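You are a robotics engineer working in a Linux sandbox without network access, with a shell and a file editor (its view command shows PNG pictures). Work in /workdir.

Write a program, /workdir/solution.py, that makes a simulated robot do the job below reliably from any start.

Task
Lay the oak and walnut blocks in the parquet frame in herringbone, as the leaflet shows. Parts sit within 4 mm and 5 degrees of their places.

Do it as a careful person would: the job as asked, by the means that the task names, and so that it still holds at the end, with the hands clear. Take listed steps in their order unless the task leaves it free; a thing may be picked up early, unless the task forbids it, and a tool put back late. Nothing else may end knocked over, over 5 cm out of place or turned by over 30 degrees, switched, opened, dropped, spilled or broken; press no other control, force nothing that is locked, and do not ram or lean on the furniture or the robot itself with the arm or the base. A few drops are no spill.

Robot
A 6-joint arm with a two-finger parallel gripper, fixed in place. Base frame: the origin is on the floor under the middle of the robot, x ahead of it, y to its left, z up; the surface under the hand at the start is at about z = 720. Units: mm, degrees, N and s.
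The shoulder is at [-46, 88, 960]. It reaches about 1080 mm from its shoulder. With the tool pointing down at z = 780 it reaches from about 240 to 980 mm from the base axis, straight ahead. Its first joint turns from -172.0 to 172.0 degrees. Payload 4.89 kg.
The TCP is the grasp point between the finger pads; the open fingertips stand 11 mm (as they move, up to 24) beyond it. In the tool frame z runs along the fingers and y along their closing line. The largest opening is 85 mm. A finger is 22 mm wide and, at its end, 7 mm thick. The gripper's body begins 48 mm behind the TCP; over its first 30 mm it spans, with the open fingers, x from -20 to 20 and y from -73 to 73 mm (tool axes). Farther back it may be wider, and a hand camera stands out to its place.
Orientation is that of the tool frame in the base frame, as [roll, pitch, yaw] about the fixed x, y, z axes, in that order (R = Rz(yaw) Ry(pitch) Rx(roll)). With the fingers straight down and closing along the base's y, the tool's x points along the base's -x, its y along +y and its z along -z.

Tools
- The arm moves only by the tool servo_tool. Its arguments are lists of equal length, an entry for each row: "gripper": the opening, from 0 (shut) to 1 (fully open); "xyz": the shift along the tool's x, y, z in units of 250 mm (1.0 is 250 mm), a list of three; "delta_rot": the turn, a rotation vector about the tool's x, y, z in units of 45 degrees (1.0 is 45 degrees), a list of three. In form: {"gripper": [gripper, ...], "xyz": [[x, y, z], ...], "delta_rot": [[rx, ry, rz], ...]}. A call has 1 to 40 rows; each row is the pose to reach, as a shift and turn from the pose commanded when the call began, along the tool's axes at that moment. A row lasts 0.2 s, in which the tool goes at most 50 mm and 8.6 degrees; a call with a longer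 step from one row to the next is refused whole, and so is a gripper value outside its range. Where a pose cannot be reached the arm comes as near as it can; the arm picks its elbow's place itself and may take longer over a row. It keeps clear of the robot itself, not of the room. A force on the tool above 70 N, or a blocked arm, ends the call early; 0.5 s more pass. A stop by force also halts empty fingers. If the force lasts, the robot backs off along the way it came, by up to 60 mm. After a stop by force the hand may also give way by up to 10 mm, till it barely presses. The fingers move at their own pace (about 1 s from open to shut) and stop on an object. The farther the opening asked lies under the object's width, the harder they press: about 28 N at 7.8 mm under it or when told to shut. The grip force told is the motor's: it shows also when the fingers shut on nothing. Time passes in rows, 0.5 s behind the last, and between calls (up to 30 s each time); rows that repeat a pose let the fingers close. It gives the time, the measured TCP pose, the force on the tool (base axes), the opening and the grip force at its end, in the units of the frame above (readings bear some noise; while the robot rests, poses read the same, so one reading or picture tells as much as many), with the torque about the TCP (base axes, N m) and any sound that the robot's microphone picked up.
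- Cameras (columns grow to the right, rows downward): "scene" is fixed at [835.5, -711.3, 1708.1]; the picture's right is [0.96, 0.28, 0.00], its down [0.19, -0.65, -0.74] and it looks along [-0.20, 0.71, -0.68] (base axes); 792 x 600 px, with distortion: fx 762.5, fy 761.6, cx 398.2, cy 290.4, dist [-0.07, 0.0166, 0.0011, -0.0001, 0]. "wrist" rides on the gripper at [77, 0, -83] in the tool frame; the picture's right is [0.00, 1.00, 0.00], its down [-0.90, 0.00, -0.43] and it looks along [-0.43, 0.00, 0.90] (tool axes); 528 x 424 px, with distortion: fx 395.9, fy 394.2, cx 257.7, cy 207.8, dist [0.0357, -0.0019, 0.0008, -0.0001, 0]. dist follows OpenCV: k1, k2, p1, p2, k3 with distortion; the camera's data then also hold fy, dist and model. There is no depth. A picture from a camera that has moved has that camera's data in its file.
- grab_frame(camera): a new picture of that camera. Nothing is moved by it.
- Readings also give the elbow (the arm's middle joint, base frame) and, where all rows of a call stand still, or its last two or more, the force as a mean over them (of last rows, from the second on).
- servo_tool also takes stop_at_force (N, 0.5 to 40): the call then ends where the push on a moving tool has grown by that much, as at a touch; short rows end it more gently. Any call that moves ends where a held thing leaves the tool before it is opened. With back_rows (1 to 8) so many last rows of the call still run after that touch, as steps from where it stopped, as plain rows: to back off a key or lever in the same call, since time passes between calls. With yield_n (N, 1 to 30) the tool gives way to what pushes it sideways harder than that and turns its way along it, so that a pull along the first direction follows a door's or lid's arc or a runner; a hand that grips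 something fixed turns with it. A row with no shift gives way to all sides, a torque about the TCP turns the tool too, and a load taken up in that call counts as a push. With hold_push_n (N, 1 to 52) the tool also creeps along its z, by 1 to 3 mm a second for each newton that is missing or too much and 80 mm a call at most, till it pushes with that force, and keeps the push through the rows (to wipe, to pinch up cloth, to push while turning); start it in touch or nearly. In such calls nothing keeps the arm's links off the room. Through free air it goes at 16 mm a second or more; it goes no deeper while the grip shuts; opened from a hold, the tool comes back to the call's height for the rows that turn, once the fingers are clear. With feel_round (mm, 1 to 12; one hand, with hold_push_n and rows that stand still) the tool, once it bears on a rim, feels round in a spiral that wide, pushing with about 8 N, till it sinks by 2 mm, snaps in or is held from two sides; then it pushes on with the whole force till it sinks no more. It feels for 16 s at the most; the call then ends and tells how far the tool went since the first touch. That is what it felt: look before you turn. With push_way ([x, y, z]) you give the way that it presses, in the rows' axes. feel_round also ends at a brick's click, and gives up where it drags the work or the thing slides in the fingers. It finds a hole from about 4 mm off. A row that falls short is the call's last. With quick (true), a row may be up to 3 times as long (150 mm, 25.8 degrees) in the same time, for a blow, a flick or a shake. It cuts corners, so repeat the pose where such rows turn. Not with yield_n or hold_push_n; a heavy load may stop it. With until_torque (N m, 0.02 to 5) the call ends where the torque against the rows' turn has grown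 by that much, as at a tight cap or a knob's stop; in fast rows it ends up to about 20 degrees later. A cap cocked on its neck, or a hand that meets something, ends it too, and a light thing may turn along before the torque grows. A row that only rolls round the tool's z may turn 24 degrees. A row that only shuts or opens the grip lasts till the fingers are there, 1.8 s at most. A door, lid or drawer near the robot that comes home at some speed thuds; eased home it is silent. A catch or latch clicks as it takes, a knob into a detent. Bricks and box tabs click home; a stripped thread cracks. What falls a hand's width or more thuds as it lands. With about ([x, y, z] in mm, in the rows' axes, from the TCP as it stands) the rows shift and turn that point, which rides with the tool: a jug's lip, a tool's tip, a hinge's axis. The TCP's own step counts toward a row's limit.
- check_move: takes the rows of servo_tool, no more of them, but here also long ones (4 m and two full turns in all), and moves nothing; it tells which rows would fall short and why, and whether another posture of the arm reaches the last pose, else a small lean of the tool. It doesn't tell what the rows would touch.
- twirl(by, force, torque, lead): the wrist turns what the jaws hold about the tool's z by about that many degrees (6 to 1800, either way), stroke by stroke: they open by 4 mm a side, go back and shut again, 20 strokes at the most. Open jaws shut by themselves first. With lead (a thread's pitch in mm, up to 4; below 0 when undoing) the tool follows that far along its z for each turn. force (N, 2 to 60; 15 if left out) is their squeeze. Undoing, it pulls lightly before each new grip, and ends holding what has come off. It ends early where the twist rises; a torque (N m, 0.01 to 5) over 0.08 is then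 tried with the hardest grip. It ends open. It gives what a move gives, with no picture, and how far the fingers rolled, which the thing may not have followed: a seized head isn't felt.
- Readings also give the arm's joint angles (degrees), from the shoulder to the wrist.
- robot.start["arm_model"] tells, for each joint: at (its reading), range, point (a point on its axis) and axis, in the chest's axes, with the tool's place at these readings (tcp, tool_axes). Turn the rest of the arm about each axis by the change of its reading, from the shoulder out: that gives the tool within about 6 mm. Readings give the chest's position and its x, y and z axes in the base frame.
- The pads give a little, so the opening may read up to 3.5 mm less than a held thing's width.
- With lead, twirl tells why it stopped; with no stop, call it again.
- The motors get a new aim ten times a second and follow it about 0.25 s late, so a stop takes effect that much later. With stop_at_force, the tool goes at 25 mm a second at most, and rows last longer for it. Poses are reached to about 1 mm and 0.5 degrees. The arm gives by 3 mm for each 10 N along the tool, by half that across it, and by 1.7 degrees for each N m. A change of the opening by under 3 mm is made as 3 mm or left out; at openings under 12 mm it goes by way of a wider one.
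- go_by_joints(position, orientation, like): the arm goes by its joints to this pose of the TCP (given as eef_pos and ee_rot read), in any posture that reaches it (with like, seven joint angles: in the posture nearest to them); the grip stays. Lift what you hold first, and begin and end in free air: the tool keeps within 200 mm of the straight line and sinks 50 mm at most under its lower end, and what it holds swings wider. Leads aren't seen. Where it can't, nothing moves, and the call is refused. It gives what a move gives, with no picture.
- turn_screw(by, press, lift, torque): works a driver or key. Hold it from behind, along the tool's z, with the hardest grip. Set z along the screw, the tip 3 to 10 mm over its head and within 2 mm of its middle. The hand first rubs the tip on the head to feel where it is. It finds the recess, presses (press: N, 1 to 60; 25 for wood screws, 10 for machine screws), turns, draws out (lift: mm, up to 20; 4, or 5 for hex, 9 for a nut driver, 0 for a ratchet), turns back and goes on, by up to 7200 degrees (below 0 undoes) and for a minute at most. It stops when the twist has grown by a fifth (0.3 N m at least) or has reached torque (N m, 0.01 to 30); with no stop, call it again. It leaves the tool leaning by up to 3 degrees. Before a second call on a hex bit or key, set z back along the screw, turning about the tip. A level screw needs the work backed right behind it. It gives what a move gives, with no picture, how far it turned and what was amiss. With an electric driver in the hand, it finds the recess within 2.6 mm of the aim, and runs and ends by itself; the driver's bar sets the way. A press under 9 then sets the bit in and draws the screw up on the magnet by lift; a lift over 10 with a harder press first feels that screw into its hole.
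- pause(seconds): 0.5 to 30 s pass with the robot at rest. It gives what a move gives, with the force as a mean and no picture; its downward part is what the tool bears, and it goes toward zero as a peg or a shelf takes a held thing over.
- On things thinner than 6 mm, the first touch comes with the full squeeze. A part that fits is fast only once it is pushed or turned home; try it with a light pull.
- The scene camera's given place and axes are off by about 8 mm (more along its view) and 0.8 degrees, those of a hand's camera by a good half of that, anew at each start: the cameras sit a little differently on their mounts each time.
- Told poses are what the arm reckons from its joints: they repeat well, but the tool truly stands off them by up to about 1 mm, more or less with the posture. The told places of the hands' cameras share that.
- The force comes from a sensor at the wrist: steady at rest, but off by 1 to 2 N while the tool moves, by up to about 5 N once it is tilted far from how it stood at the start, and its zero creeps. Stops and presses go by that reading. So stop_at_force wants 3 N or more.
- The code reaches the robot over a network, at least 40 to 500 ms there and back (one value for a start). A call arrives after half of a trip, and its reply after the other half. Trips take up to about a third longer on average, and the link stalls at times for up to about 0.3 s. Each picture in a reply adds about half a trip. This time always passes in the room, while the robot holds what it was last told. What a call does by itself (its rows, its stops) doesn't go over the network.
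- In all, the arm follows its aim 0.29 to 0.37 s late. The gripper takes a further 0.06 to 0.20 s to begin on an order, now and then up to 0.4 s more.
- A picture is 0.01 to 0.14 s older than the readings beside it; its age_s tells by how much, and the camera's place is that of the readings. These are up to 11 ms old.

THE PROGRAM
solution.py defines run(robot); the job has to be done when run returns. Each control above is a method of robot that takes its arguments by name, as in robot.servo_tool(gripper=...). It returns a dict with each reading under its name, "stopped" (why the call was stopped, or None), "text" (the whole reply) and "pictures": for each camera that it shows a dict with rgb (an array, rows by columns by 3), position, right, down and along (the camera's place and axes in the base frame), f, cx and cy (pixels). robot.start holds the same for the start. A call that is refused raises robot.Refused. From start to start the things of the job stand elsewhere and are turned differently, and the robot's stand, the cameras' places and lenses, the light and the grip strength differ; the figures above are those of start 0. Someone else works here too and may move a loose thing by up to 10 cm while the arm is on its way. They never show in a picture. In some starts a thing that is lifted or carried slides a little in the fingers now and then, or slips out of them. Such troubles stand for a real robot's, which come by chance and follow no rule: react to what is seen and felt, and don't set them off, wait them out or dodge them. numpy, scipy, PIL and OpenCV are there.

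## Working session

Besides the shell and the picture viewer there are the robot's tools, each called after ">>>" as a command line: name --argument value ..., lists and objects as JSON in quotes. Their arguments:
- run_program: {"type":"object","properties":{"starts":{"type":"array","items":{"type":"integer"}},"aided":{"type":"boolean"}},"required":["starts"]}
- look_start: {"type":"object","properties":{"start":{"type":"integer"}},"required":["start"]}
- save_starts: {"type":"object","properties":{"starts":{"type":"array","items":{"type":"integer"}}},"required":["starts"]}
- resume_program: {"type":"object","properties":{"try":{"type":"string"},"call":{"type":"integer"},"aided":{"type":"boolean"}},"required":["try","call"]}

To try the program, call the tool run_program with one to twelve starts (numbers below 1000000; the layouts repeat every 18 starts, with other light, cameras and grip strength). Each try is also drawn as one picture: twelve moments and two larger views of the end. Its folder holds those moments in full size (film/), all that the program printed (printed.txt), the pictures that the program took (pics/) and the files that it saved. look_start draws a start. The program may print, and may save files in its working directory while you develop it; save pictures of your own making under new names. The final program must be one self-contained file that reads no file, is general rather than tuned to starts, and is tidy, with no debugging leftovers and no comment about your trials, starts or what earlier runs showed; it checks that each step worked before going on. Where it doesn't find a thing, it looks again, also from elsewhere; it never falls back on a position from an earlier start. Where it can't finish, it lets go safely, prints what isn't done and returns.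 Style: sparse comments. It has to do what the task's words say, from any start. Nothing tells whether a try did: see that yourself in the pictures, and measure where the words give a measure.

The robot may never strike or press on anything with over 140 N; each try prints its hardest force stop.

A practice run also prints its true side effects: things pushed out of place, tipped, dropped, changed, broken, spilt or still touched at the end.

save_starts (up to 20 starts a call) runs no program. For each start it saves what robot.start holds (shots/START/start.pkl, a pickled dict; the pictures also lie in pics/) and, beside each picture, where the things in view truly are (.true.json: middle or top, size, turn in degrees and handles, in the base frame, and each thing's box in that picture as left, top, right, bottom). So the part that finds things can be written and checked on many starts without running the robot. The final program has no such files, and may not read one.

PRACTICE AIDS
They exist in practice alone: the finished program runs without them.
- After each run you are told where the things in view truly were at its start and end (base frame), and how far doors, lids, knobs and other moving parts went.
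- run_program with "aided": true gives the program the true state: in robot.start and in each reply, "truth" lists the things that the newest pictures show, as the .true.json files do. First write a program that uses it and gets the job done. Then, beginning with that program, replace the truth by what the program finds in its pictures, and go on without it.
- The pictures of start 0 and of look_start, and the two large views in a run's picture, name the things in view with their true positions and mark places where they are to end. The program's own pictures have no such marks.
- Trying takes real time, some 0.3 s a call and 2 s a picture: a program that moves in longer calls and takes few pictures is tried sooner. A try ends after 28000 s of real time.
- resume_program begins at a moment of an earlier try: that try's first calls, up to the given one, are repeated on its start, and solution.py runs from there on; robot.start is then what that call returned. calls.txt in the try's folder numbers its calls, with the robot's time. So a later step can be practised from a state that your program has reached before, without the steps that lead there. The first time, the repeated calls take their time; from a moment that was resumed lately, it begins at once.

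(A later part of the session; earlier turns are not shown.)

View /workdir/v/a.png

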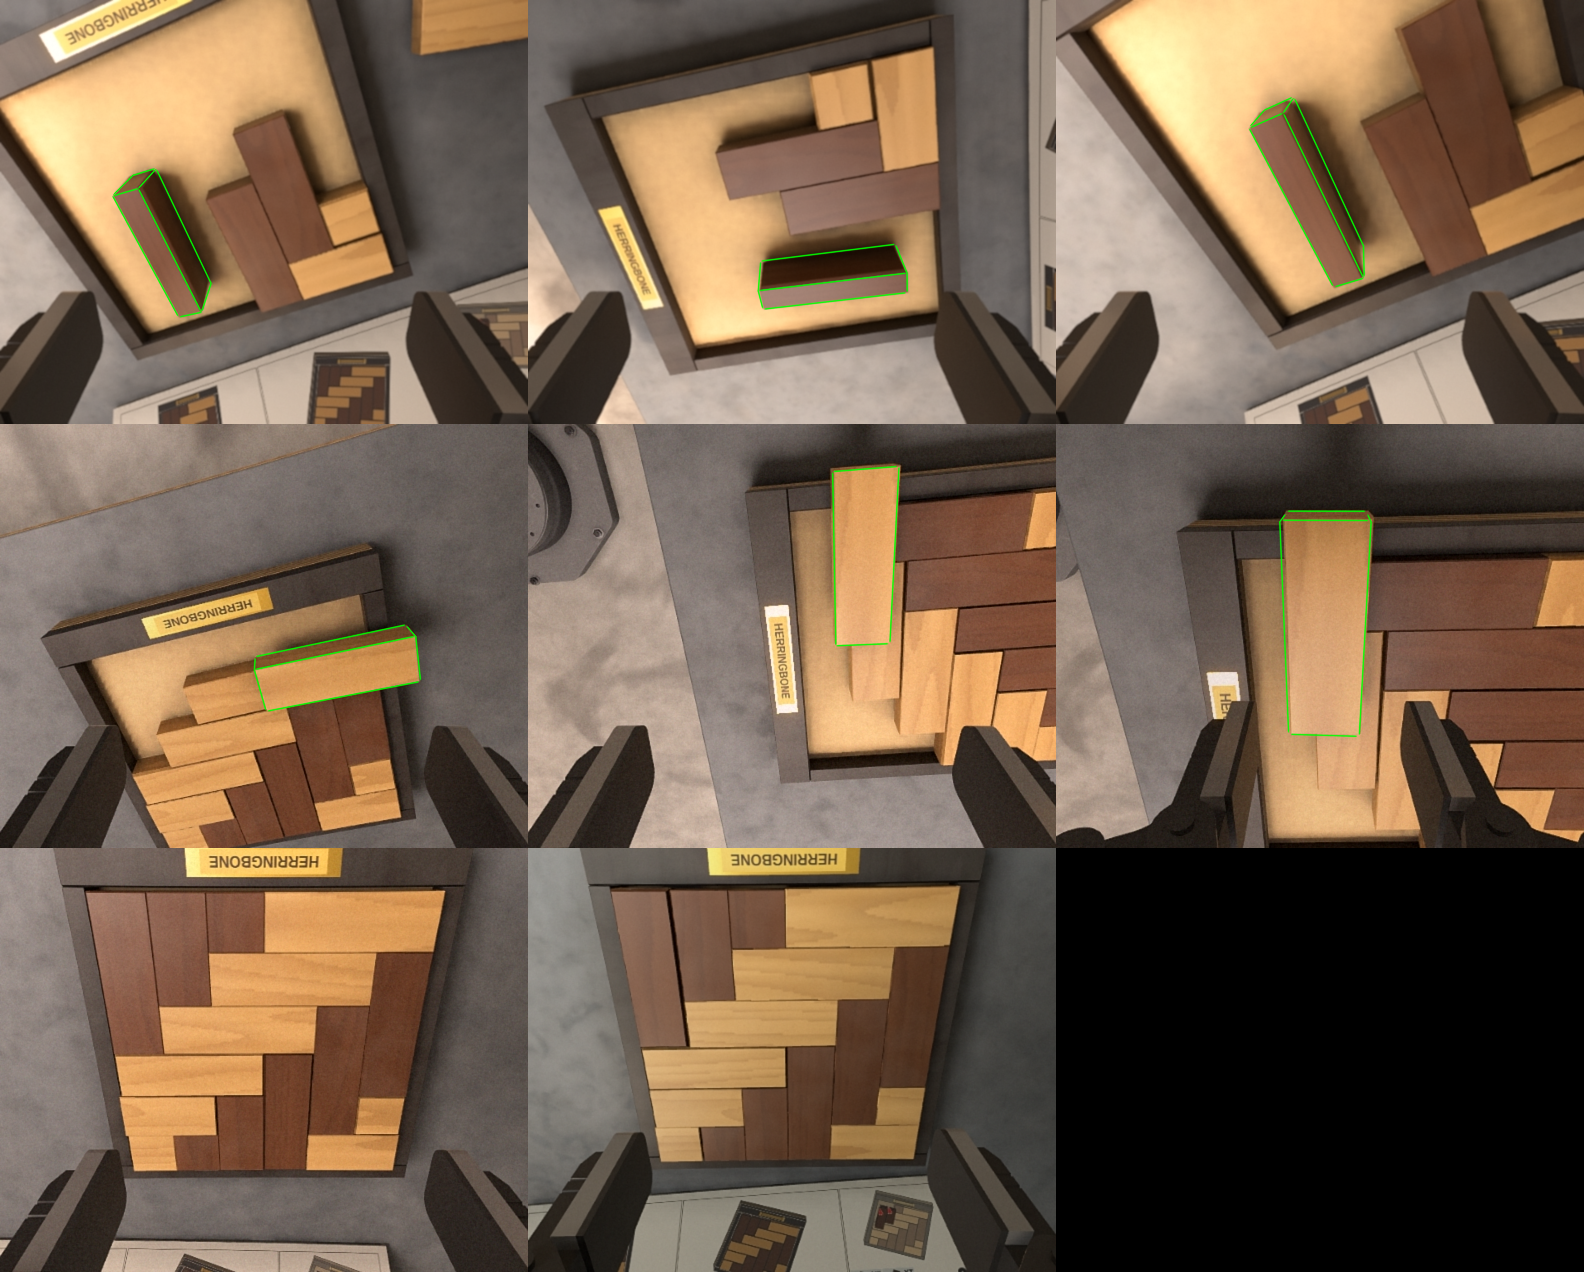

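```bash
cd /workdir && ls && cat mk.sh && wc -l p*.py dev.py && cat p1_geom.py p2_view.py
```

```text
S.py
base.py
collect.py
dev.py
ds.py
fit0.py
lib0.py
mk.sh
old
p1_geom.py
p2_view.py
p3_find.py
p4_arm.py
p5_bench.py
p6_job.py
pics
rs.py
runs
shots
solution.py
start0
t1.py
t2.py
t3.py
t4.py
t5.py
v
cd /workdir; cat p1_geom.py p2_view.py p3_find.py p4_arm.py p5_bench.py p6_job.py > S.py
if [ "$1" = final ]; then grep -v '# DEV$' S.py > solution.py; else cat S.py dev.py > solution.py; fi
python3 -c "import solution"
  143 p1_geom.py
  118 p2_view.py
  378 p3_find.py
  134 p4_arm.py
  245 p5_bench.py
  477 p6_job.py
   63 dev.py
 1558 total
"""Lays the oak and walnut blocks in the parquet frame, in the order of the leaflet."""
import copy
from collections import Counter, namedtuple

import cv2
import numpy as np
from scipy.spatial.transform import Rotation

UP = np.array([0.0, 0.0, 1.0])
TABLE = 720.0
CELL, THICK, BEVEL = 35.0, 20.0, 1.5

# The frame, about the middle of its floor: x to the right, y away from the label.
INNER, OUTER, FRONT = 105.7, 119.4, 131.5
FLOOR, RIM = 20.0, 12.0
LABEL = (-45.2, 45.2, -127.5, -111.3)
LEAFLET_WIDTH, LEAFLET_HEIGHT, LEAFLET_SLOPE = 420.0, 305.0, 61.0

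GRIP_DEPTH = 7.0    # shallow, so that the fingertips stay above the neighbouring blocks
GRIP_ROOM = 9.0     # by which the open fingers are wider than the block
TOUCH_OPENING = 14.0
CRUISE = 92.0       # the TCP's least height over the table while it travels
PLAY = 4.5          # a block comes down this far from its place and is then slid home

# wood, first column, first row (from the far left corner), length in cells
PATTERN = [
    ("oak", 0, 0, 2), ("oak", 0, 1, 1),
    ("walnut", 1, 1, 3), ("walnut", 2, 0, 3),
    ("walnut", 0, 2, 3), ("walnut", 3, 0, 2),
    ("walnut", 4, 0, 1), ("oak", 5, 0, 1),
    ("oak", 4, 1, 2), ("oak", 3, 2, 3),
    ("oak", 2, 3, 3), ("oak", 1, 4, 3),
    ("oak", 0, 5, 3), ("walnut", 3, 5, 1),
    ("walnut", 4, 4, 2), ("walnut", 5, 3, 3),
]


# ---------------------------------------------------------------- geometry

def turn(axis, degrees):
    return Rotation.from_euler(axis, degrees, degrees=True).as_matrix()


def spin(vector):
    return Rotation.from_rotvec(vector, degrees=True).as_matrix()


def way(degrees):
    return np.array([np.cos(np.radians(degrees)), np.sin(np.radians(degrees)), 0.0])


def bearing(v):
    return float(np.degrees(np.arctan2(v[1], v[0])))


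def wrap(degrees, period=360.0):
    return (degrees + period / 2) % period - period / 2


def flat(v):
    return float(np.hypot(v[0], v[1]))


def at_height(p, z):
    return np.array([p[0], p[1], z])


def tool_axes(heading, lean=0.0):
    """Fingers down, the camera looking toward the heading, the tips leaning that way."""
    return turn("z", heading) @ turn("y", -lean) @ np.diag([-1.0, 1.0, -1.0])


def tip_length(opening):
    """How far the fingertips stand beyond the TCP."""
    return float(np.interp(opening, [0, 20, 35, 42, 50, 60, 85],
                           [24.2, 24.4, 23.4, 22.5, 21.3, 19.1, 11.5]))


def rectangle(x0, x1, y0, y1, z=0.0):
    return np.array([[x0, y0, z], [x1, y0, z], [x1, y1, z], [x0, y1, z]], float)


def box_corners(x0, x1, y0, y1, z0, z1):
    return np.vstack([rectangle(x0, x1, y0, y1, z0), rectangle(x0, x1, y0, y1, z1)])


BOX_EDGES = np.array([(k + z, (k + 1) % 4 + z) for k in range(4) for z in (0, 4)] + [(k, k + 4) for k in range(4)])
# Points within a box, as weights of its corners.
INNER_POINTS = np.array([np.tile([(1 - u) * (1 - v), u * (1 - v), u * v, (1 - u) * v], 2) / 2
                         for u in (0.2, 0.4, 0.6, 0.8) for v in (0.3, 0.7)])


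def footprint(points):
    return cv2.convexHull(np.asarray(points)[:, :2].astype(np.float32))[:, 0].astype(float)


def gap(a, b):
    """Room between two convex outlines seen from above; below zero where they overlap."""
    a, b = a[:, :2], b[:, :2]
    sides = np.vstack([np.roll(a, 1, 0) - a, np.roll(b, 1, 0) - b])
    sides = sides[np.hypot(*sides.T) > 1e-6]
    normals = sides[:, ::-1] * [1, -1] / np.hypot(*sides.T)[:, None]
    pa, pb = a @ normals.T, b @ normals.T
    return float(np.maximum(pa.min(0) - pb.max(0), pb.min(0) - pa.max(0)).max())


class Pose:
    def __init__(self, p, R):
        self.p, self.R = np.array(p, float), np.array(R, float)

    def __mul__(self, other):
        return Pose(self.p + self.R @ other.p, self.R @ other.R)

    def inverse(self):
        return Pose(-self.R.T @ self.p, self.R.T)

    def world(self, points):
        return np.asarray(points, float) @ self.R.T + self.p

    def local(self, points):
        return (np.asarray(points, float) - self.p) @ self.R

    def nudged(self, d):
        """Shifted by d[:3] and turned by d[3:], in its own axes."""
        return self * Pose(d[:3], spin(d[3:]))

    @property
    def yaw(self):
        return bearing(self.R[:, 0])


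def level(p, yaw):
    return Pose(p, turn("z", yaw))


def tool_pose(reading):
    return Pose(reading["eef_pos"], turn("xyz", reading["ee_rot"]))


def camera_pose(picture):
    u, _, vt = np.linalg.svd(np.array([picture[k] for k in ("right", "down", "along")]).T)
    return Pose(picture["position"], u @ vt)


# ---------------------------------------------------------------- pictures

class View:
    """A picture with its lens and place."""

    def __init__(self, picture, pose, tool=None, opening=None):
        self.rgb = np.asarray(picture["rgb"], np.float32)
        self.f = np.array([picture["f"], picture.get("fy", picture["f"])], float)
        self.c = np.array([picture["cx"], picture["cy"]], float)
        self.dist = np.array(picture.get("dist", np.zeros(5)), float)
        self.pose, self.tool = pose, tool
        self.free = np.zeros(self.rgb.shape[:2], np.float32)
        self.free[2:-2, 2:-2] = 1
        if tool is not None:
            self.hide_fingers(opening)
        self.colour = self.table_relative_colour()

    def pixels(self, points):
        return self.project(self.pose.local(points))

    def project(self, q):
        depth = np.maximum(q[..., 2], 1.0)
        x, y = np.clip(q[..., 0] / depth, -1.4, 1.4), np.clip(q[..., 1] / depth, -1.4, 1.4)
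        k1, k2, p1, p2, k3 = self.dist[:5]
        r = x * x + y * y
        s = 1 + r * (k1 + r * (k2 + r * k3))
        return np.stack([x * s + 2 * p1 * x * y + p2 * (r + 2 * x * x),
                         y * s + p1 * (r + 2 * y * y) + 2 * p2 * x * y], -1) * self.f + self.c

    def outline(self, points, grow=0):
        mask = np.zeros(self.free.shape, np.uint8)
        cv2.fillConvexPoly(mask, cv2.convexHull(self.pixels(points).round().astype(np.int32)), 1)
        if grow:
            mask = cv2.dilate(mask, np.ones((2 * grow + 1, 2 * grow + 1), np.uint8))
        return mask > 0

    def hide(self, points, grow=3):
        self.free[self.outline(points, grow)] = 0

    def without(self, things):
        """The same picture with these boxes left out."""
        view = copy.copy(self)
        view.free = self.free.copy()
        for corners in things:
            view.hide(corners, 2)
        return view

    def hide_fingers(self, opening):
        tip, y = tip_length(opening), opening / 2
        for side in (-1, 1):
            pad = box_corners(-12, 12, side * y, side * (y + 8), tip - 40, tip + 1)
            back = box_corners(-9, 9, side * (y + 4), side * (y + 16), tip - 50, tip - 10)
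            link = np.vstack([rectangle(-16, 16, side * (y + 2), side * (y + 24), tip - 42),
                              rectangle(-19, 19, side * 15, side * 75, -48)])
            for part in (pad, back, link):
                self.hide(self.tool.world(part))

    def table_relative_colour(self):
        """Logs of red over green and of green over blue, zero on the grey table."""
        logs = np.log(cv2.GaussianBlur(self.rgb, (0, 0), 1.0) + 12)
        colour = logs[..., :2] - logs[..., 1:]
        some = colour[::4, ::4][(self.free[::4, ::4] > 0) & (logs[::4, ::4, 1] > 3.9)]
        grey = some[np.abs(some).max(1) < 0.16]
        if len(grey) > 200:
            grey = grey[grey.sum(1) <= np.percentile(grey.sum(1), 60)]
            colour -= np.median(grey, 0)
        return colour

    def sample(self, image, pixels):
        pixels = np.asarray(pixels, np.float32)
        pixels = pixels[None] if pixels.ndim == 2 else pixels
        return cv2.remap(image, pixels[..., 0], pixels[..., 1], cv2.INTER_LINEAR)

    def at(self, image, points):
        values = self.sample(image, self.pixels(points))
        return values[0] if np.ndim(points) == 2 else values

    def sees(self, points):
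        return self.at(self.free, points) > 0.99

    def wood(self):
        """From 0 on the table to 1 on wood."""
        red, yellow = self.colour[..., 0], self.colour[..., 1]
        return np.clip((red + 0.15 * yellow - 0.05) / 0.12, 0, 1)


def grid(pose, half_x, half_y, step):
    x, y = np.meshgrid(np.arange(-half_x, half_x + step / 2, step),
                       np.arange(-half_y, half_y + step / 2, step))
    return pose.world(np.stack([x, y, np.zeros_like(x)], -1))


def spot_frame(view, around, reach):
    """The frame's rough pose: a wooden square in a dark border, with a label on one side."""
    step, half = 3.0, 135.0
    points = grid(level(around + RIM / 2 * UP, 0), reach + half * 1.5, reach + half * 1.5, step)
    free = view.at(view.free, points)
    light = np.log(view.at(view.rgb[..., 0].copy(), points) + 12)
    warm = np.clip(view.at(view.colour, points).sum(-1) / 0.3, 0, 1)
    light = np.clip(light - cv2.blur(light * free, (61, 61)) / (cv2.blur(free, (61, 61)) + 1e-3), -0.5, 0.5)
    image = ((warm - 0.5 + light) * free).astype(np.float32)
    best = (-np.inf,)
    for yaw in np.arange(0, 90, 3.0):
        edge = np.abs(grid(level(np.zeros(3), -yaw), 171, 171, step)[..., :2]).max(-1)
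        inside, near, rail = edge < INNER - 2, np.abs(edge - INNER + 9) < 7, np.abs(edge - INNER - 7) < 6
        kernel = (inside / inside.sum() + near / near.sum()) / 2 - rail / rail.sum()
        score = cv2.filter2D(image, -1, kernel.astype(np.float32), borderType=cv2.BORDER_CONSTANT)
        spot = np.unravel_index(score.argmax(), score.shape)
        if score[spot] > best[0]:
            best = (score[spot], at_height(points[spot], around[2]), yaw)
    score, middle, yaw = best
    plate = grid(level([0, (LABEL[2] + LABEL[3]) / 2, RIM], 0), 38, 6, 2.0)
    poses = [level(middle, yaw + 90 * k) for k in range(4)]
    yellow = [np.mean(view.at(view.colour, p.world(plate))[..., 1] * view.sees(p.world(plate))) for p in poses]
    order = np.argsort(yellow)
    return poses[order[-1]], float(score), float(yellow[order[-1]] - yellow[order[-2]])
```

```bash
cd /workdir && cat p3_find.py
```

```text
def search(score, spread, count=3000):
    """The unknowns, within their spread about zero, that score best."""
    random = np.random.default_rng(0)
    spread = np.asarray(spread, float)
    tries = random.uniform(-1, 1, (count, len(spread))) * spread
    tries[:count // 3] /= 3
    for size in (0.1, 0.04, 0.015):
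        best = tries[np.argsort(score(tries))[-20:]]
        tries = np.repeat(best, 25, 0)
        tries = np.vstack([best, tries + random.normal(size=tries.shape) * spread * size])
    scores = score(tries)
    return tries[scores.argmax()], float(scores.max())


def trace_edges(view, edges, place, x, offsets):
    """Contrast across the expected edges, and how each unknown shifts them in the picture."""
    pose, points, tangents, signs = place(x), [], [], []
    for a, b, sign in edges:
        ends = view.project(pose.world([a, b]))
        count = int(np.clip(np.linalg.norm(ends[1] - ends[0]) / 9, 2, 30))
        points += list(a + np.outer(0.06 + 0.88 * (np.arange(count) + 0.5) / count, b - a))
        tangents += [(b - a) / np.linalg.norm(b - a)] * count
        signs += [sign] * count
    points, signs = np.array(points), np.array(signs)
    pixels = view.project(pose.world(points))
    along = view.project(pose.world(points + tangents)) - pixels
    along /= np.linalg.norm(along, axis=1)[:, None] + 1e-9
    across = along[:, ::-1] * [1, -1]
    shifts = np.array([((view.project(place(x + d).world(points)) - pixels) * across).sum(1) / 0.01
                       for d in np.eye(len(x)) * 0.01]).T
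    comb = pixels[:, None] + np.r_[offsets[0] - 1, offsets[0] - 0.5, offsets, offsets[-1] + 0.5,
                                   offsets[-1] + 1][None, :, None] * across[:, None]
    profile = np.mean([view.sample(view.rgb, comb + k * along[:, None]) for k in range(-3, 4)], 0)
    step = (profile[:, 4:] - profile[:, :-4]) / (profile.mean((1, 2))[:, None, None] + 40)
    grey = step.mean(2)
    tint = np.linalg.norm(step - grey[..., None], axis=2)
    contrast = np.where(signs[:, None] > 0, np.maximum(step[..., :2].mean(2), 0), np.hypot(grey, 1.3 * tint))
    free = view.sample(view.free, comb[:, 2:-2]) > 0.99
    seen = free[:, np.abs(offsets) <= 2].all(1)
    return (contrast * free)[seen], shifts[seen]


def fit_edges(sights, spread, reach):
    """Lays known edges on pictures.

    A sight is (view, edges, place): place(x) is the thing's pose in the camera for unknowns x.
    Gives x and the share of the edges that is found there.
    """
    spread = np.asarray(spread, float)
    x = np.zeros(len(spread))
    for radius in (reach, 4, 3):
        offsets = np.arange(-radius, radius + 0.1, 0.5)
        contrast, shifts = map(np.vstack, zip(*(trace_edges(*s, x, offsets) for s in sights)))
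        rows = np.arange(len(contrast))
        if len(rows) < 6:
            return x, 0.0
        if radius > 4:
            strength = cv2.GaussianBlur(contrast / (contrast + 0.1), (7, 1), 1.5)
            strength = np.pad(strength, ((0, 0), (1, 1)), constant_values=np.median(strength))

            def score(tries):
                column = np.clip(np.rint(2 * (tries @ shifts.T + radius)) + 1, 0, len(offsets) + 1)
                return strength[rows, column.astype(int)].mean(1) - 0.01 * ((tries / spread) ** 2).mean(1)

            x = search(score, spread)[0]
            continue
        peak = np.clip((contrast * np.exp(-(offsets / radius) ** 2)).argmax(1), 1, len(offsets) - 2)
        low, top, high = (contrast[rows, peak + k] for k in (-1, 0, 1))
        found = offsets[peak] + np.clip(0.25 * (high - low) / np.maximum(2 * top - low - high, 1e-4), -0.6, 0.6)
        clear = np.clip((top - 0.025) / 0.06, 0, 1)
        d = np.zeros(len(x))
        for scale in (2.0, 1.0, 0.7, 0.7):
            weight = clear / (1 + ((found - shifts @ d) / scale) ** 2)
            normal = shifts.T @ (shifts * weight[:, None]) + np.diag(spread ** -2)
            d = np.linalg.solve(normal, shifts.T @ (weight * found) - x / spread ** 2)
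        x = x + d
    share = float(np.mean((np.abs(found - shifts @ d) < 1.3) * clear))
    return x, share


def frame_edges(frame, eye):
    """The frame's edges that stand out when seen from there; 1 marks dark to light going inward."""
    eye, edges = frame.local(eye), []
    floor = rectangle(-INNER, INNER, -INNER, INNER)
    outer = rectangle(-OUTER, OUTER, -FRONT, OUTER, RIM)
    label = rectangle(*LABEL, RIM + 0.7)
    for k in range(4):
        inward = way(90 * k + 90)
        lift = 0 if (eye - floor[k]) @ inward > 0 else (RIM - 0.5) * UP
        edges.append((floor[k] + lift, floor[(k + 1) % 4] + lift, 1))
        edges.append((label[k], label[(k + 1) % 4], 1))
        if (eye - outer[k]) @ inward > 0:
            edges.append((outer[k], outer[(k + 1) % 4], 0))
    return edges


def slid(pose, x):
    return pose.nudged([x[0], x[1], 0, 0, 0, x[2]])


def fit_frame(views, frame, spread):
    sights = [(v, frame_edges(frame, v.pose.p), lambda x, v=v: v.pose.inverse() * slid(frame, x))
              for v in views]
    x, share = fit_edges(sights, spread, 12)
    return slid(frame, x), share


def calibrate(views, frame, mount):
    """The frame's pose and the camera's true mount, from views with the hand turned different ways."""
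    rough = [spot_frame(v, frame.p, 60)[0] for v in views]
    system = np.vstack([np.c_[np.eye(2), -v.tool.R[:2, :2]] for v in views])
    x = np.linalg.lstsq(system, np.concatenate([r.p[:2] for r in rough]), rcond=None)[0]
    frame = level([x[0], x[1], frame.p[2]], frame.yaw + np.median([wrap(r.yaw - frame.yaw, 90) for r in rough]))
    mount = Pose(mount.p + [x[2], x[3], 0], mount.R)
    for spread, reach in (([4, 4, 7, 0.8, 0.8, 0.8, 3, 3, 2], 14), ([2, 2, 2, 0.4, 0.4, 0.4, 1, 1, 0.4], 5)):
        sights = [(v, frame_edges(frame, (v.tool * mount).p),
                   lambda x, v=v: (v.tool * mount.nudged(x[:6])).inverse() * slid(frame, x[6:]))
                  for v in views]
        x, share = fit_edges(sights, spread, reach)
        frame, mount = slid(frame, x[6:]), mount.nudged(x[:6])
    return frame, mount, share


class Block:
    """A block's own x runs along its length, its z through its thickness."""

    def __init__(self, wood, cells, pose, share=0.0):
        self.wood, self.cells, self.pose, self.share = wood, cells, pose, share
        self.kind = (wood, cells)
        self.half = np.array([cells * CELL, CELL, THICK]) / 2

    def __repr__(self):
        return f"{('square', 'short', 'long')[self.cells - 1]} {self.wood} block"

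    def placed(self, pose):
        return Block(self.wood, self.cells, pose, self.share)

    @property
    def tilt(self):
        return float(np.degrees(np.arccos(min(1.0, abs(self.pose.R[2, 2])))))

    @property
    def lie(self):
        """The bearing of its length, or of its width if it stands on end."""
        steep = np.abs(self.pose.R[2])
        return bearing(self.pose.R[:, int(steep[0] > (0.8 if self.cells > 1 else steep[1] + 0.05))])

    @property
    def bottom(self):
        return float(self.corners()[:, 2].min())

    @property
    def top(self):
        """The point of its surface above its middle."""
        return self.pose.p + (self.half / (np.abs(self.pose.R[2]) + 1e-9)).min() * UP

    def corners(self, margin=0.0):
        x, y, z = self.half + margin
        return self.pose.world(box_corners(-x, x, -y, y, -z, z))

    def footprint(self):
        return footprint(self.corners())

    def wires(self, count):
        """Points along all its edges."""
        corners = self.corners()
        return np.linspace(corners[BOX_EDGES[:, 0]], corners[BOX_EDGES[:, 1]], count).reshape(-1, 3)

    def edges(self, eye):
        """The bevelled edges as they show from there."""
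        eye, edges = self.pose.local(eye), []
        for axis in range(3):
            pair = [(axis + 1) % 3, (axis + 2) % 3]
            for side in np.array([(1, 1), (1, -1), (-1, 1), (-1, -1)]):
                facing = side * eye[pair] - self.half[pair]
                if facing.max() > 0.08 * np.linalg.norm(eye):
                    inset = np.full(2, 0.5) if facing.min() > 0 else np.eye(2)[np.abs(facing).argmax()]
                    a, along = np.zeros(3), np.eye(3)[axis] * (self.half - BEVEL)
                    a[pair] = side * (self.half[pair] - 0.1 - BEVEL * inset)
                    edges.append((a - along, a + along, 0))
        return edges

    def fitted(self, views, spread, reach):
        """The block as its edges show it; spread is how far each of its six freedoms may be off."""
        sights = [(v, self.edges(v.pose.p), lambda x, v=v: v.pose.inverse() * self.pose.nudged(x))
                  for v in views]
        x, share = fit_edges(sights, np.maximum(spread, 1e-3), reach)
        return Block(self.wood, self.cells, self.pose.nudged(x), share)

    def contrasts(self, view, edges):
        """How clearly each of these edges shows; nan where it is hidden."""
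        place = view.pose.inverse() * self.pose
        reach = round(max(3, 1.7 * view.f[0] / np.linalg.norm(place.p)))
        offsets = np.arange(-reach, reach + 1) / 2
        traces = [trace_edges(view, [edge], lambda x: place, np.zeros(1), offsets)[0] for edge in edges]
        return np.array([np.median(t.max(1)) if len(t) > 1 else np.nan for t in traces])

    def support(self, views):
        """The share of its edges that the pictures bear out, the short ones counting for less."""
        clear, weights = [], []
        for view in views:
            edges = self.edges(view.pose.p)
            clear += list(np.clip((self.contrasts(view, edges) - 0.03) / 0.06, 0, 1))
            weights += [min(CELL, np.linalg.norm(a - b)) ** 2 for a, b, _ in edges]
        weights = np.where(np.isnan(clear), 0, weights)
        return float(np.nan_to_num(clear) @ weights / (weights.sum() + 100))

    def whole_in(self, view):
        """Whether the picture shows its face with all four edges."""
        edges = [e for e in self.edges(view.pose.p) if min(e[0][2], e[1][2]) > 0]
        return self.share > 0.6 and len(edges) == 4 and bool((self.contrasts(view, edges) > 0.05).all())

    def wood_in(self, view):
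        face = grid(self.pose, self.half[0] - 5, self.half[1] - 5, 4.0).reshape(-1, 3)
        red, yellow = np.median(view.at(view.colour, face), 0)
        return "oak" if yellow > 0.9 * red else "walnut"

    def grain_in(self, view):
        """The bearing of the grain on its face."""
        face = grid(self.pose.nudged([0, 0, THICK / 2, 0, 0, 0]), 14, 14, 0.4)
        light, streaks = view.at(np.log(view.rgb.mean(2) + 12), face), []
        for image in (light, light.T):
            steps = np.median(np.diff(cv2.GaussianBlur(image, (0, 0), sigmaX=6, sigmaY=1.5), axis=0), 1)
            streaks.append(np.abs(steps - cv2.GaussianBlur(steps[None], (0, 0), 10)[0]).mean())
        return self.pose.yaw + (90 if self.cells == 1 and streaks[1] > streaks[0] else 0)


def find_blocks(view, table):
    """The blocks that lie flat on the table and are wholly in view, and where else wood shows."""
    wood, step = view.wood(), 1.5
    middle = view.pose.p + view.pose.R[:, 2] * (table - view.pose.p[2]) / view.pose.R[2, 2]
    size = min(450.0, 1.3 * (view.pose.p[2] - table))
    points = grid(level(middle, 0), size, size, step)
    # Only where a block stands is there wood in the picture at every height.
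    solid = np.min([view.at(wood, points + z * UP) for z in (2, 10, 19)], 0)
    solid *= view.at(view.free, points + 19 * UP)
    mask = cv2.morphologyEx((solid > 0.5).astype(np.uint8), cv2.MORPH_OPEN, np.ones((5, 5), np.uint8))
    blocks, patches = [], []
    for contour in cv2.findContours(mask, cv2.RETR_EXTERNAL, cv2.CHAIN_APPROX_NONE)[0]:
        (u, v), (length, width), yaw = cv2.minAreaRect(contour)
        if length < width:
            length, width, yaw = width, length, yaw + 90
        if cv2.contourArea(contour) * step ** 2 < 500:
            continue
        pose = level(points[0, 0] + [u * step, v * step, THICK / 2], yaw)
        if width * step < 60 and length * step < 135:
            cells = int(np.clip(round(length * step / CELL - 0.1), 1, 3))
            block = Block(None, cells, pose).fitted([view], [5, 5, 0, 0, 0, 24 / cells], 14)
            if block.whole_in(view):
                blocks.append(Block(block.wood_in(view), cells, block.pose, block.share))
                continue
        patches.append(pose.p)
    return blocks, patches


def edge_maps(view, wood):
    """For eight directions, how near each pixel is to such an edge; and how like the wood's face it is."""
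    light = np.log(cv2.GaussianBlur(view.rgb, (0, 0), 1.2) + 30)
    gy, gx = np.gradient(light, axis=(0, 1))
    double = ((gx + 1j * gy) ** 2).mean(2)
    strength = np.sqrt(np.abs(double)) * view.free
    ridge = strength > 1.15 * cv2.blur(strength, (7, 7))
    clear = np.clip((strength - 0.008) / 0.02, 0, 1) * ridge
    maps = np.empty((2, 8) + clear.shape, np.float32)
    for k in range(8):
        along = np.clip(-np.cos(np.angle(double) - k * np.pi / 4) * 1.6 - 0.4, 0, 1)
        for j, size in enumerate((11, 3)):
            near = cv2.dilate((clear * along).astype(np.float32), np.ones((size, size), np.uint8))
            maps[j, k] = np.where(view.free > 0, cv2.GaussianBlur(near, (0, 0), size / 3), 0.35)
    oak = np.clip((view.colour[..., 1] - 0.9 * view.colour[..., 0]) / 0.08 + 0.5, 0, 1)
    plain = 1 - np.clip(4 * cv2.blur(clear.astype(np.float32), (9, 9)), 0, 1)
    return maps, np.where(view.free > 0, view.wood() * (oak if wood == "oak" else 1 - oak) * plain, 0.35)


def box_scores(view, edges, face, block, p, R):
    """How well the block shows at each of many poses."""
    def spots(pixels):
        return tuple(np.clip(pixels[..., k].round().astype(int), 0, face.shape[1 - k] - 1) for k in (1, 0))

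    corners = block.corners()
    pixels = view.pixels(p[:, None] + corners @ R.transpose(0, 2, 1)).astype(np.float32)
    eye = ((view.pose.p - p)[:, None] @ R)[:, 0]
    outward = np.sign(corners[BOX_EDGES].sum(1))
    visible = (eye[:, None] * outward - block.half).max(2) > 15
    a, d = pixels[:, BOX_EDGES[:, 0]], pixels[:, BOX_EDGES[:, 1]] - pixels[:, BOX_EDGES[:, 0]]
    direction = np.rint(np.arctan2(d[..., 1], d[..., 0]) * 8 / np.pi).astype(int) % 8
    found = np.mean([edges[(direction, *spots(a + k * d))] for k in (0.14, 0.38, 0.62, 0.86)], 0)
    weight = visible * np.sqrt(np.hypot(d[..., 0], d[..., 1]))
    inner = np.einsum("kc,ncj->nkj", INNER_POINTS, pixels)
    return (found * weight).sum(1) / (weight.sum(1) + 1e-6) + 0.4 * face[spots(inner)].mean(1)


def find_stray(views, kind, around, solids, table):
    """A block in any attitude that rests on the known things near a point, or None."""
    block, random, reach = Block(*kind, level(np.zeros(3), 0)), np.random.default_rng(0), 115
    size, origin = 2 * reach + 160, around[:2] - reach - 80
    heights = np.full((size, size), table, np.float32)
    for outline, top in sorted(solids, key=lambda solid: solid[1]):
        cv2.fillConvexPoly(heights, (outline - origin).round().astype(np.int32), float(top))
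    heights = cv2.erode(heights, np.ones((5, 5), np.uint8))
    skin, maps = np.unique(block.wires(2 + 2 * block.cells), axis=0), [edge_maps(v, kind[0]) for v in views]

    def resting(tries):
        R = Rotation.from_euler("xyz", tries[:, 3:], degrees=True).as_matrix()
        points = skin @ R.transpose(0, 2, 1)
        x, y = np.clip(points[..., :2] + tries[:, None, :2] - origin, 0, size - 1).astype(int).transpose(2, 0, 1)
        return np.c_[tries[:, :2], np.maximum(tries[:, 2], (heights[y, x] - points[..., 2]).max(1))], R

    def score(tries, sharp):
        poses = [resting(part) for part in np.array_split(tries, len(tries) // 10000 + 1)]
        return np.concatenate([np.mean([box_scores(v, edges[sharp], face, block, *pose)
                                        for v, (edges, face) in zip(views, maps)], 0) for pose in poses])

    def leaders(tries, scores, count):
        """The best ones, unlike each other."""
        order = np.argsort(-scores)
        cells = np.rint(tries[order][:, [0, 1, 3, 5]] / [16, 16, 45, 30])
        return tries[order[np.sort(np.unique(cells, axis=0, return_index=True)[1])[:count]]]

    count = 150000
    tries = random.uniform(-1, 1, (count, 6)) * [reach, reach, 0, 90, 0, 90] + [*around[:2], table, 0, 0, 0]
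    tries[:, 3] *= random.choice([0, 0.4, 1], count)
    tries[:, 4] = random.normal(size=count) * random.choice([0, 20], count)
    scores = score(tries, 0)
    for keep, scale, sharp in ((600, 1.0, 0), (300, 0.7, 0), (120, 0.5, 1), (60, 0.3, 1), (30, 0.15, 1), (20, 0.1, 1)):
        best = leaders(tries, scores, keep)
        best[:, 2] = resting(best)[0][:, 2]
        tries = np.repeat(best, 90, 0)
        tries = np.vstack([best, tries + random.normal(size=tries.shape) * [5, 5, 6, 16, 10, 8] * scale])
        scores = score(tries, sharp)
    finds = [block.placed(Pose(p, R)).fitted(views, [1.5, 1.5, 1.5, 4, 3, 3], 6)
             for p, R in zip(*resting(leaders(tries, scores, 5)))]
    best = max(finds, key=lambda b: b.support(views))
    print("  stray", best, best.pose.p.round(1), round(best.tilt), round(best.lie), round(best.support(views), 2), round(scores.max(), 2))  # DEV
    if best.support(views) < 0.6:
        return None
    return best if best.pose.R[2, 2] > 0 else best.placed(best.pose.nudged([0, 0, 0, 180, 0, 0]))


def border_strength(views, frame, inside, outside, tries):
    """How much the pictures differ between pairs of points, for each x, y, yaw of the pairs."""
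    c, s = np.cos(np.radians(tries[:, 2:])), np.sin(np.radians(tries[:, 2:]))
    total, count = 0.0, 0.0
    for view in views:
        light = np.log(cv2.GaussianBlur(view.rgb.mean(2), (0, 0), 1.2) + 10)
        pair = [view.pixels(frame.world(np.stack([tries[:, :1] + c * q[:, 0] - s * q[:, 1],
                                                  tries[:, 1:2] + s * q[:, 0] + c * q[:, 1],
                                                  0 * c + q[:, 2]], -1))) for q in (inside, outside)]
        seen = (view.sample(view.free, pair[0]) > 0.99) & (view.sample(view.free, pair[1]) > 0.99)
        change = view.sample(light, pair[0]) - view.sample(light, pair[1])
        total = total + np.clip(change, -0.1, 0.3) * seen
        count = count + seen
    return (total / (count + 0.3)).mean(1)


def find_leaflet(views, frame):
    """The middle of the leaflet's lower edge, which stands behind the frame."""
    half, rise = LEAFLET_WIDTH / 2, turn("x", LEAFLET_SLOPE)

    def border(m):
        return np.array([[x, m, 0] for x in np.linspace(15 - half, half - 15, 20)]
                        + [[side * (half - m), y, 0] for side in (-1, 1) for y in range(10, 130, 15)]) @ rise.T

    expected = np.array([0, 250, 0])
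    x, strength = search(lambda tries: border_strength(
        views, frame, border(4) - FLOOR * UP, border(-4) - FLOOR * UP, tries + expected), [160, 120, 28], 12000)
    return slid(frame, x + expected).nudged([0, 0, -FLOOR, 0, 0, 0]), strength


def find_wall(views, frame):
    """The table's left end, where a light wall begins; its x points over the table."""
    line = np.array([[0, y, -FLOOR] for y in range(-160, 300, 20)], float)
    expected = np.array([-560, 0, 0])
    x, strength = search(lambda tries: border_strength(
        views, frame, line - [8, 0, 0], line + [8, 0, 0], tries + expected), [220, 0.01, 20])
    return slid(frame, x + expected), strength
```

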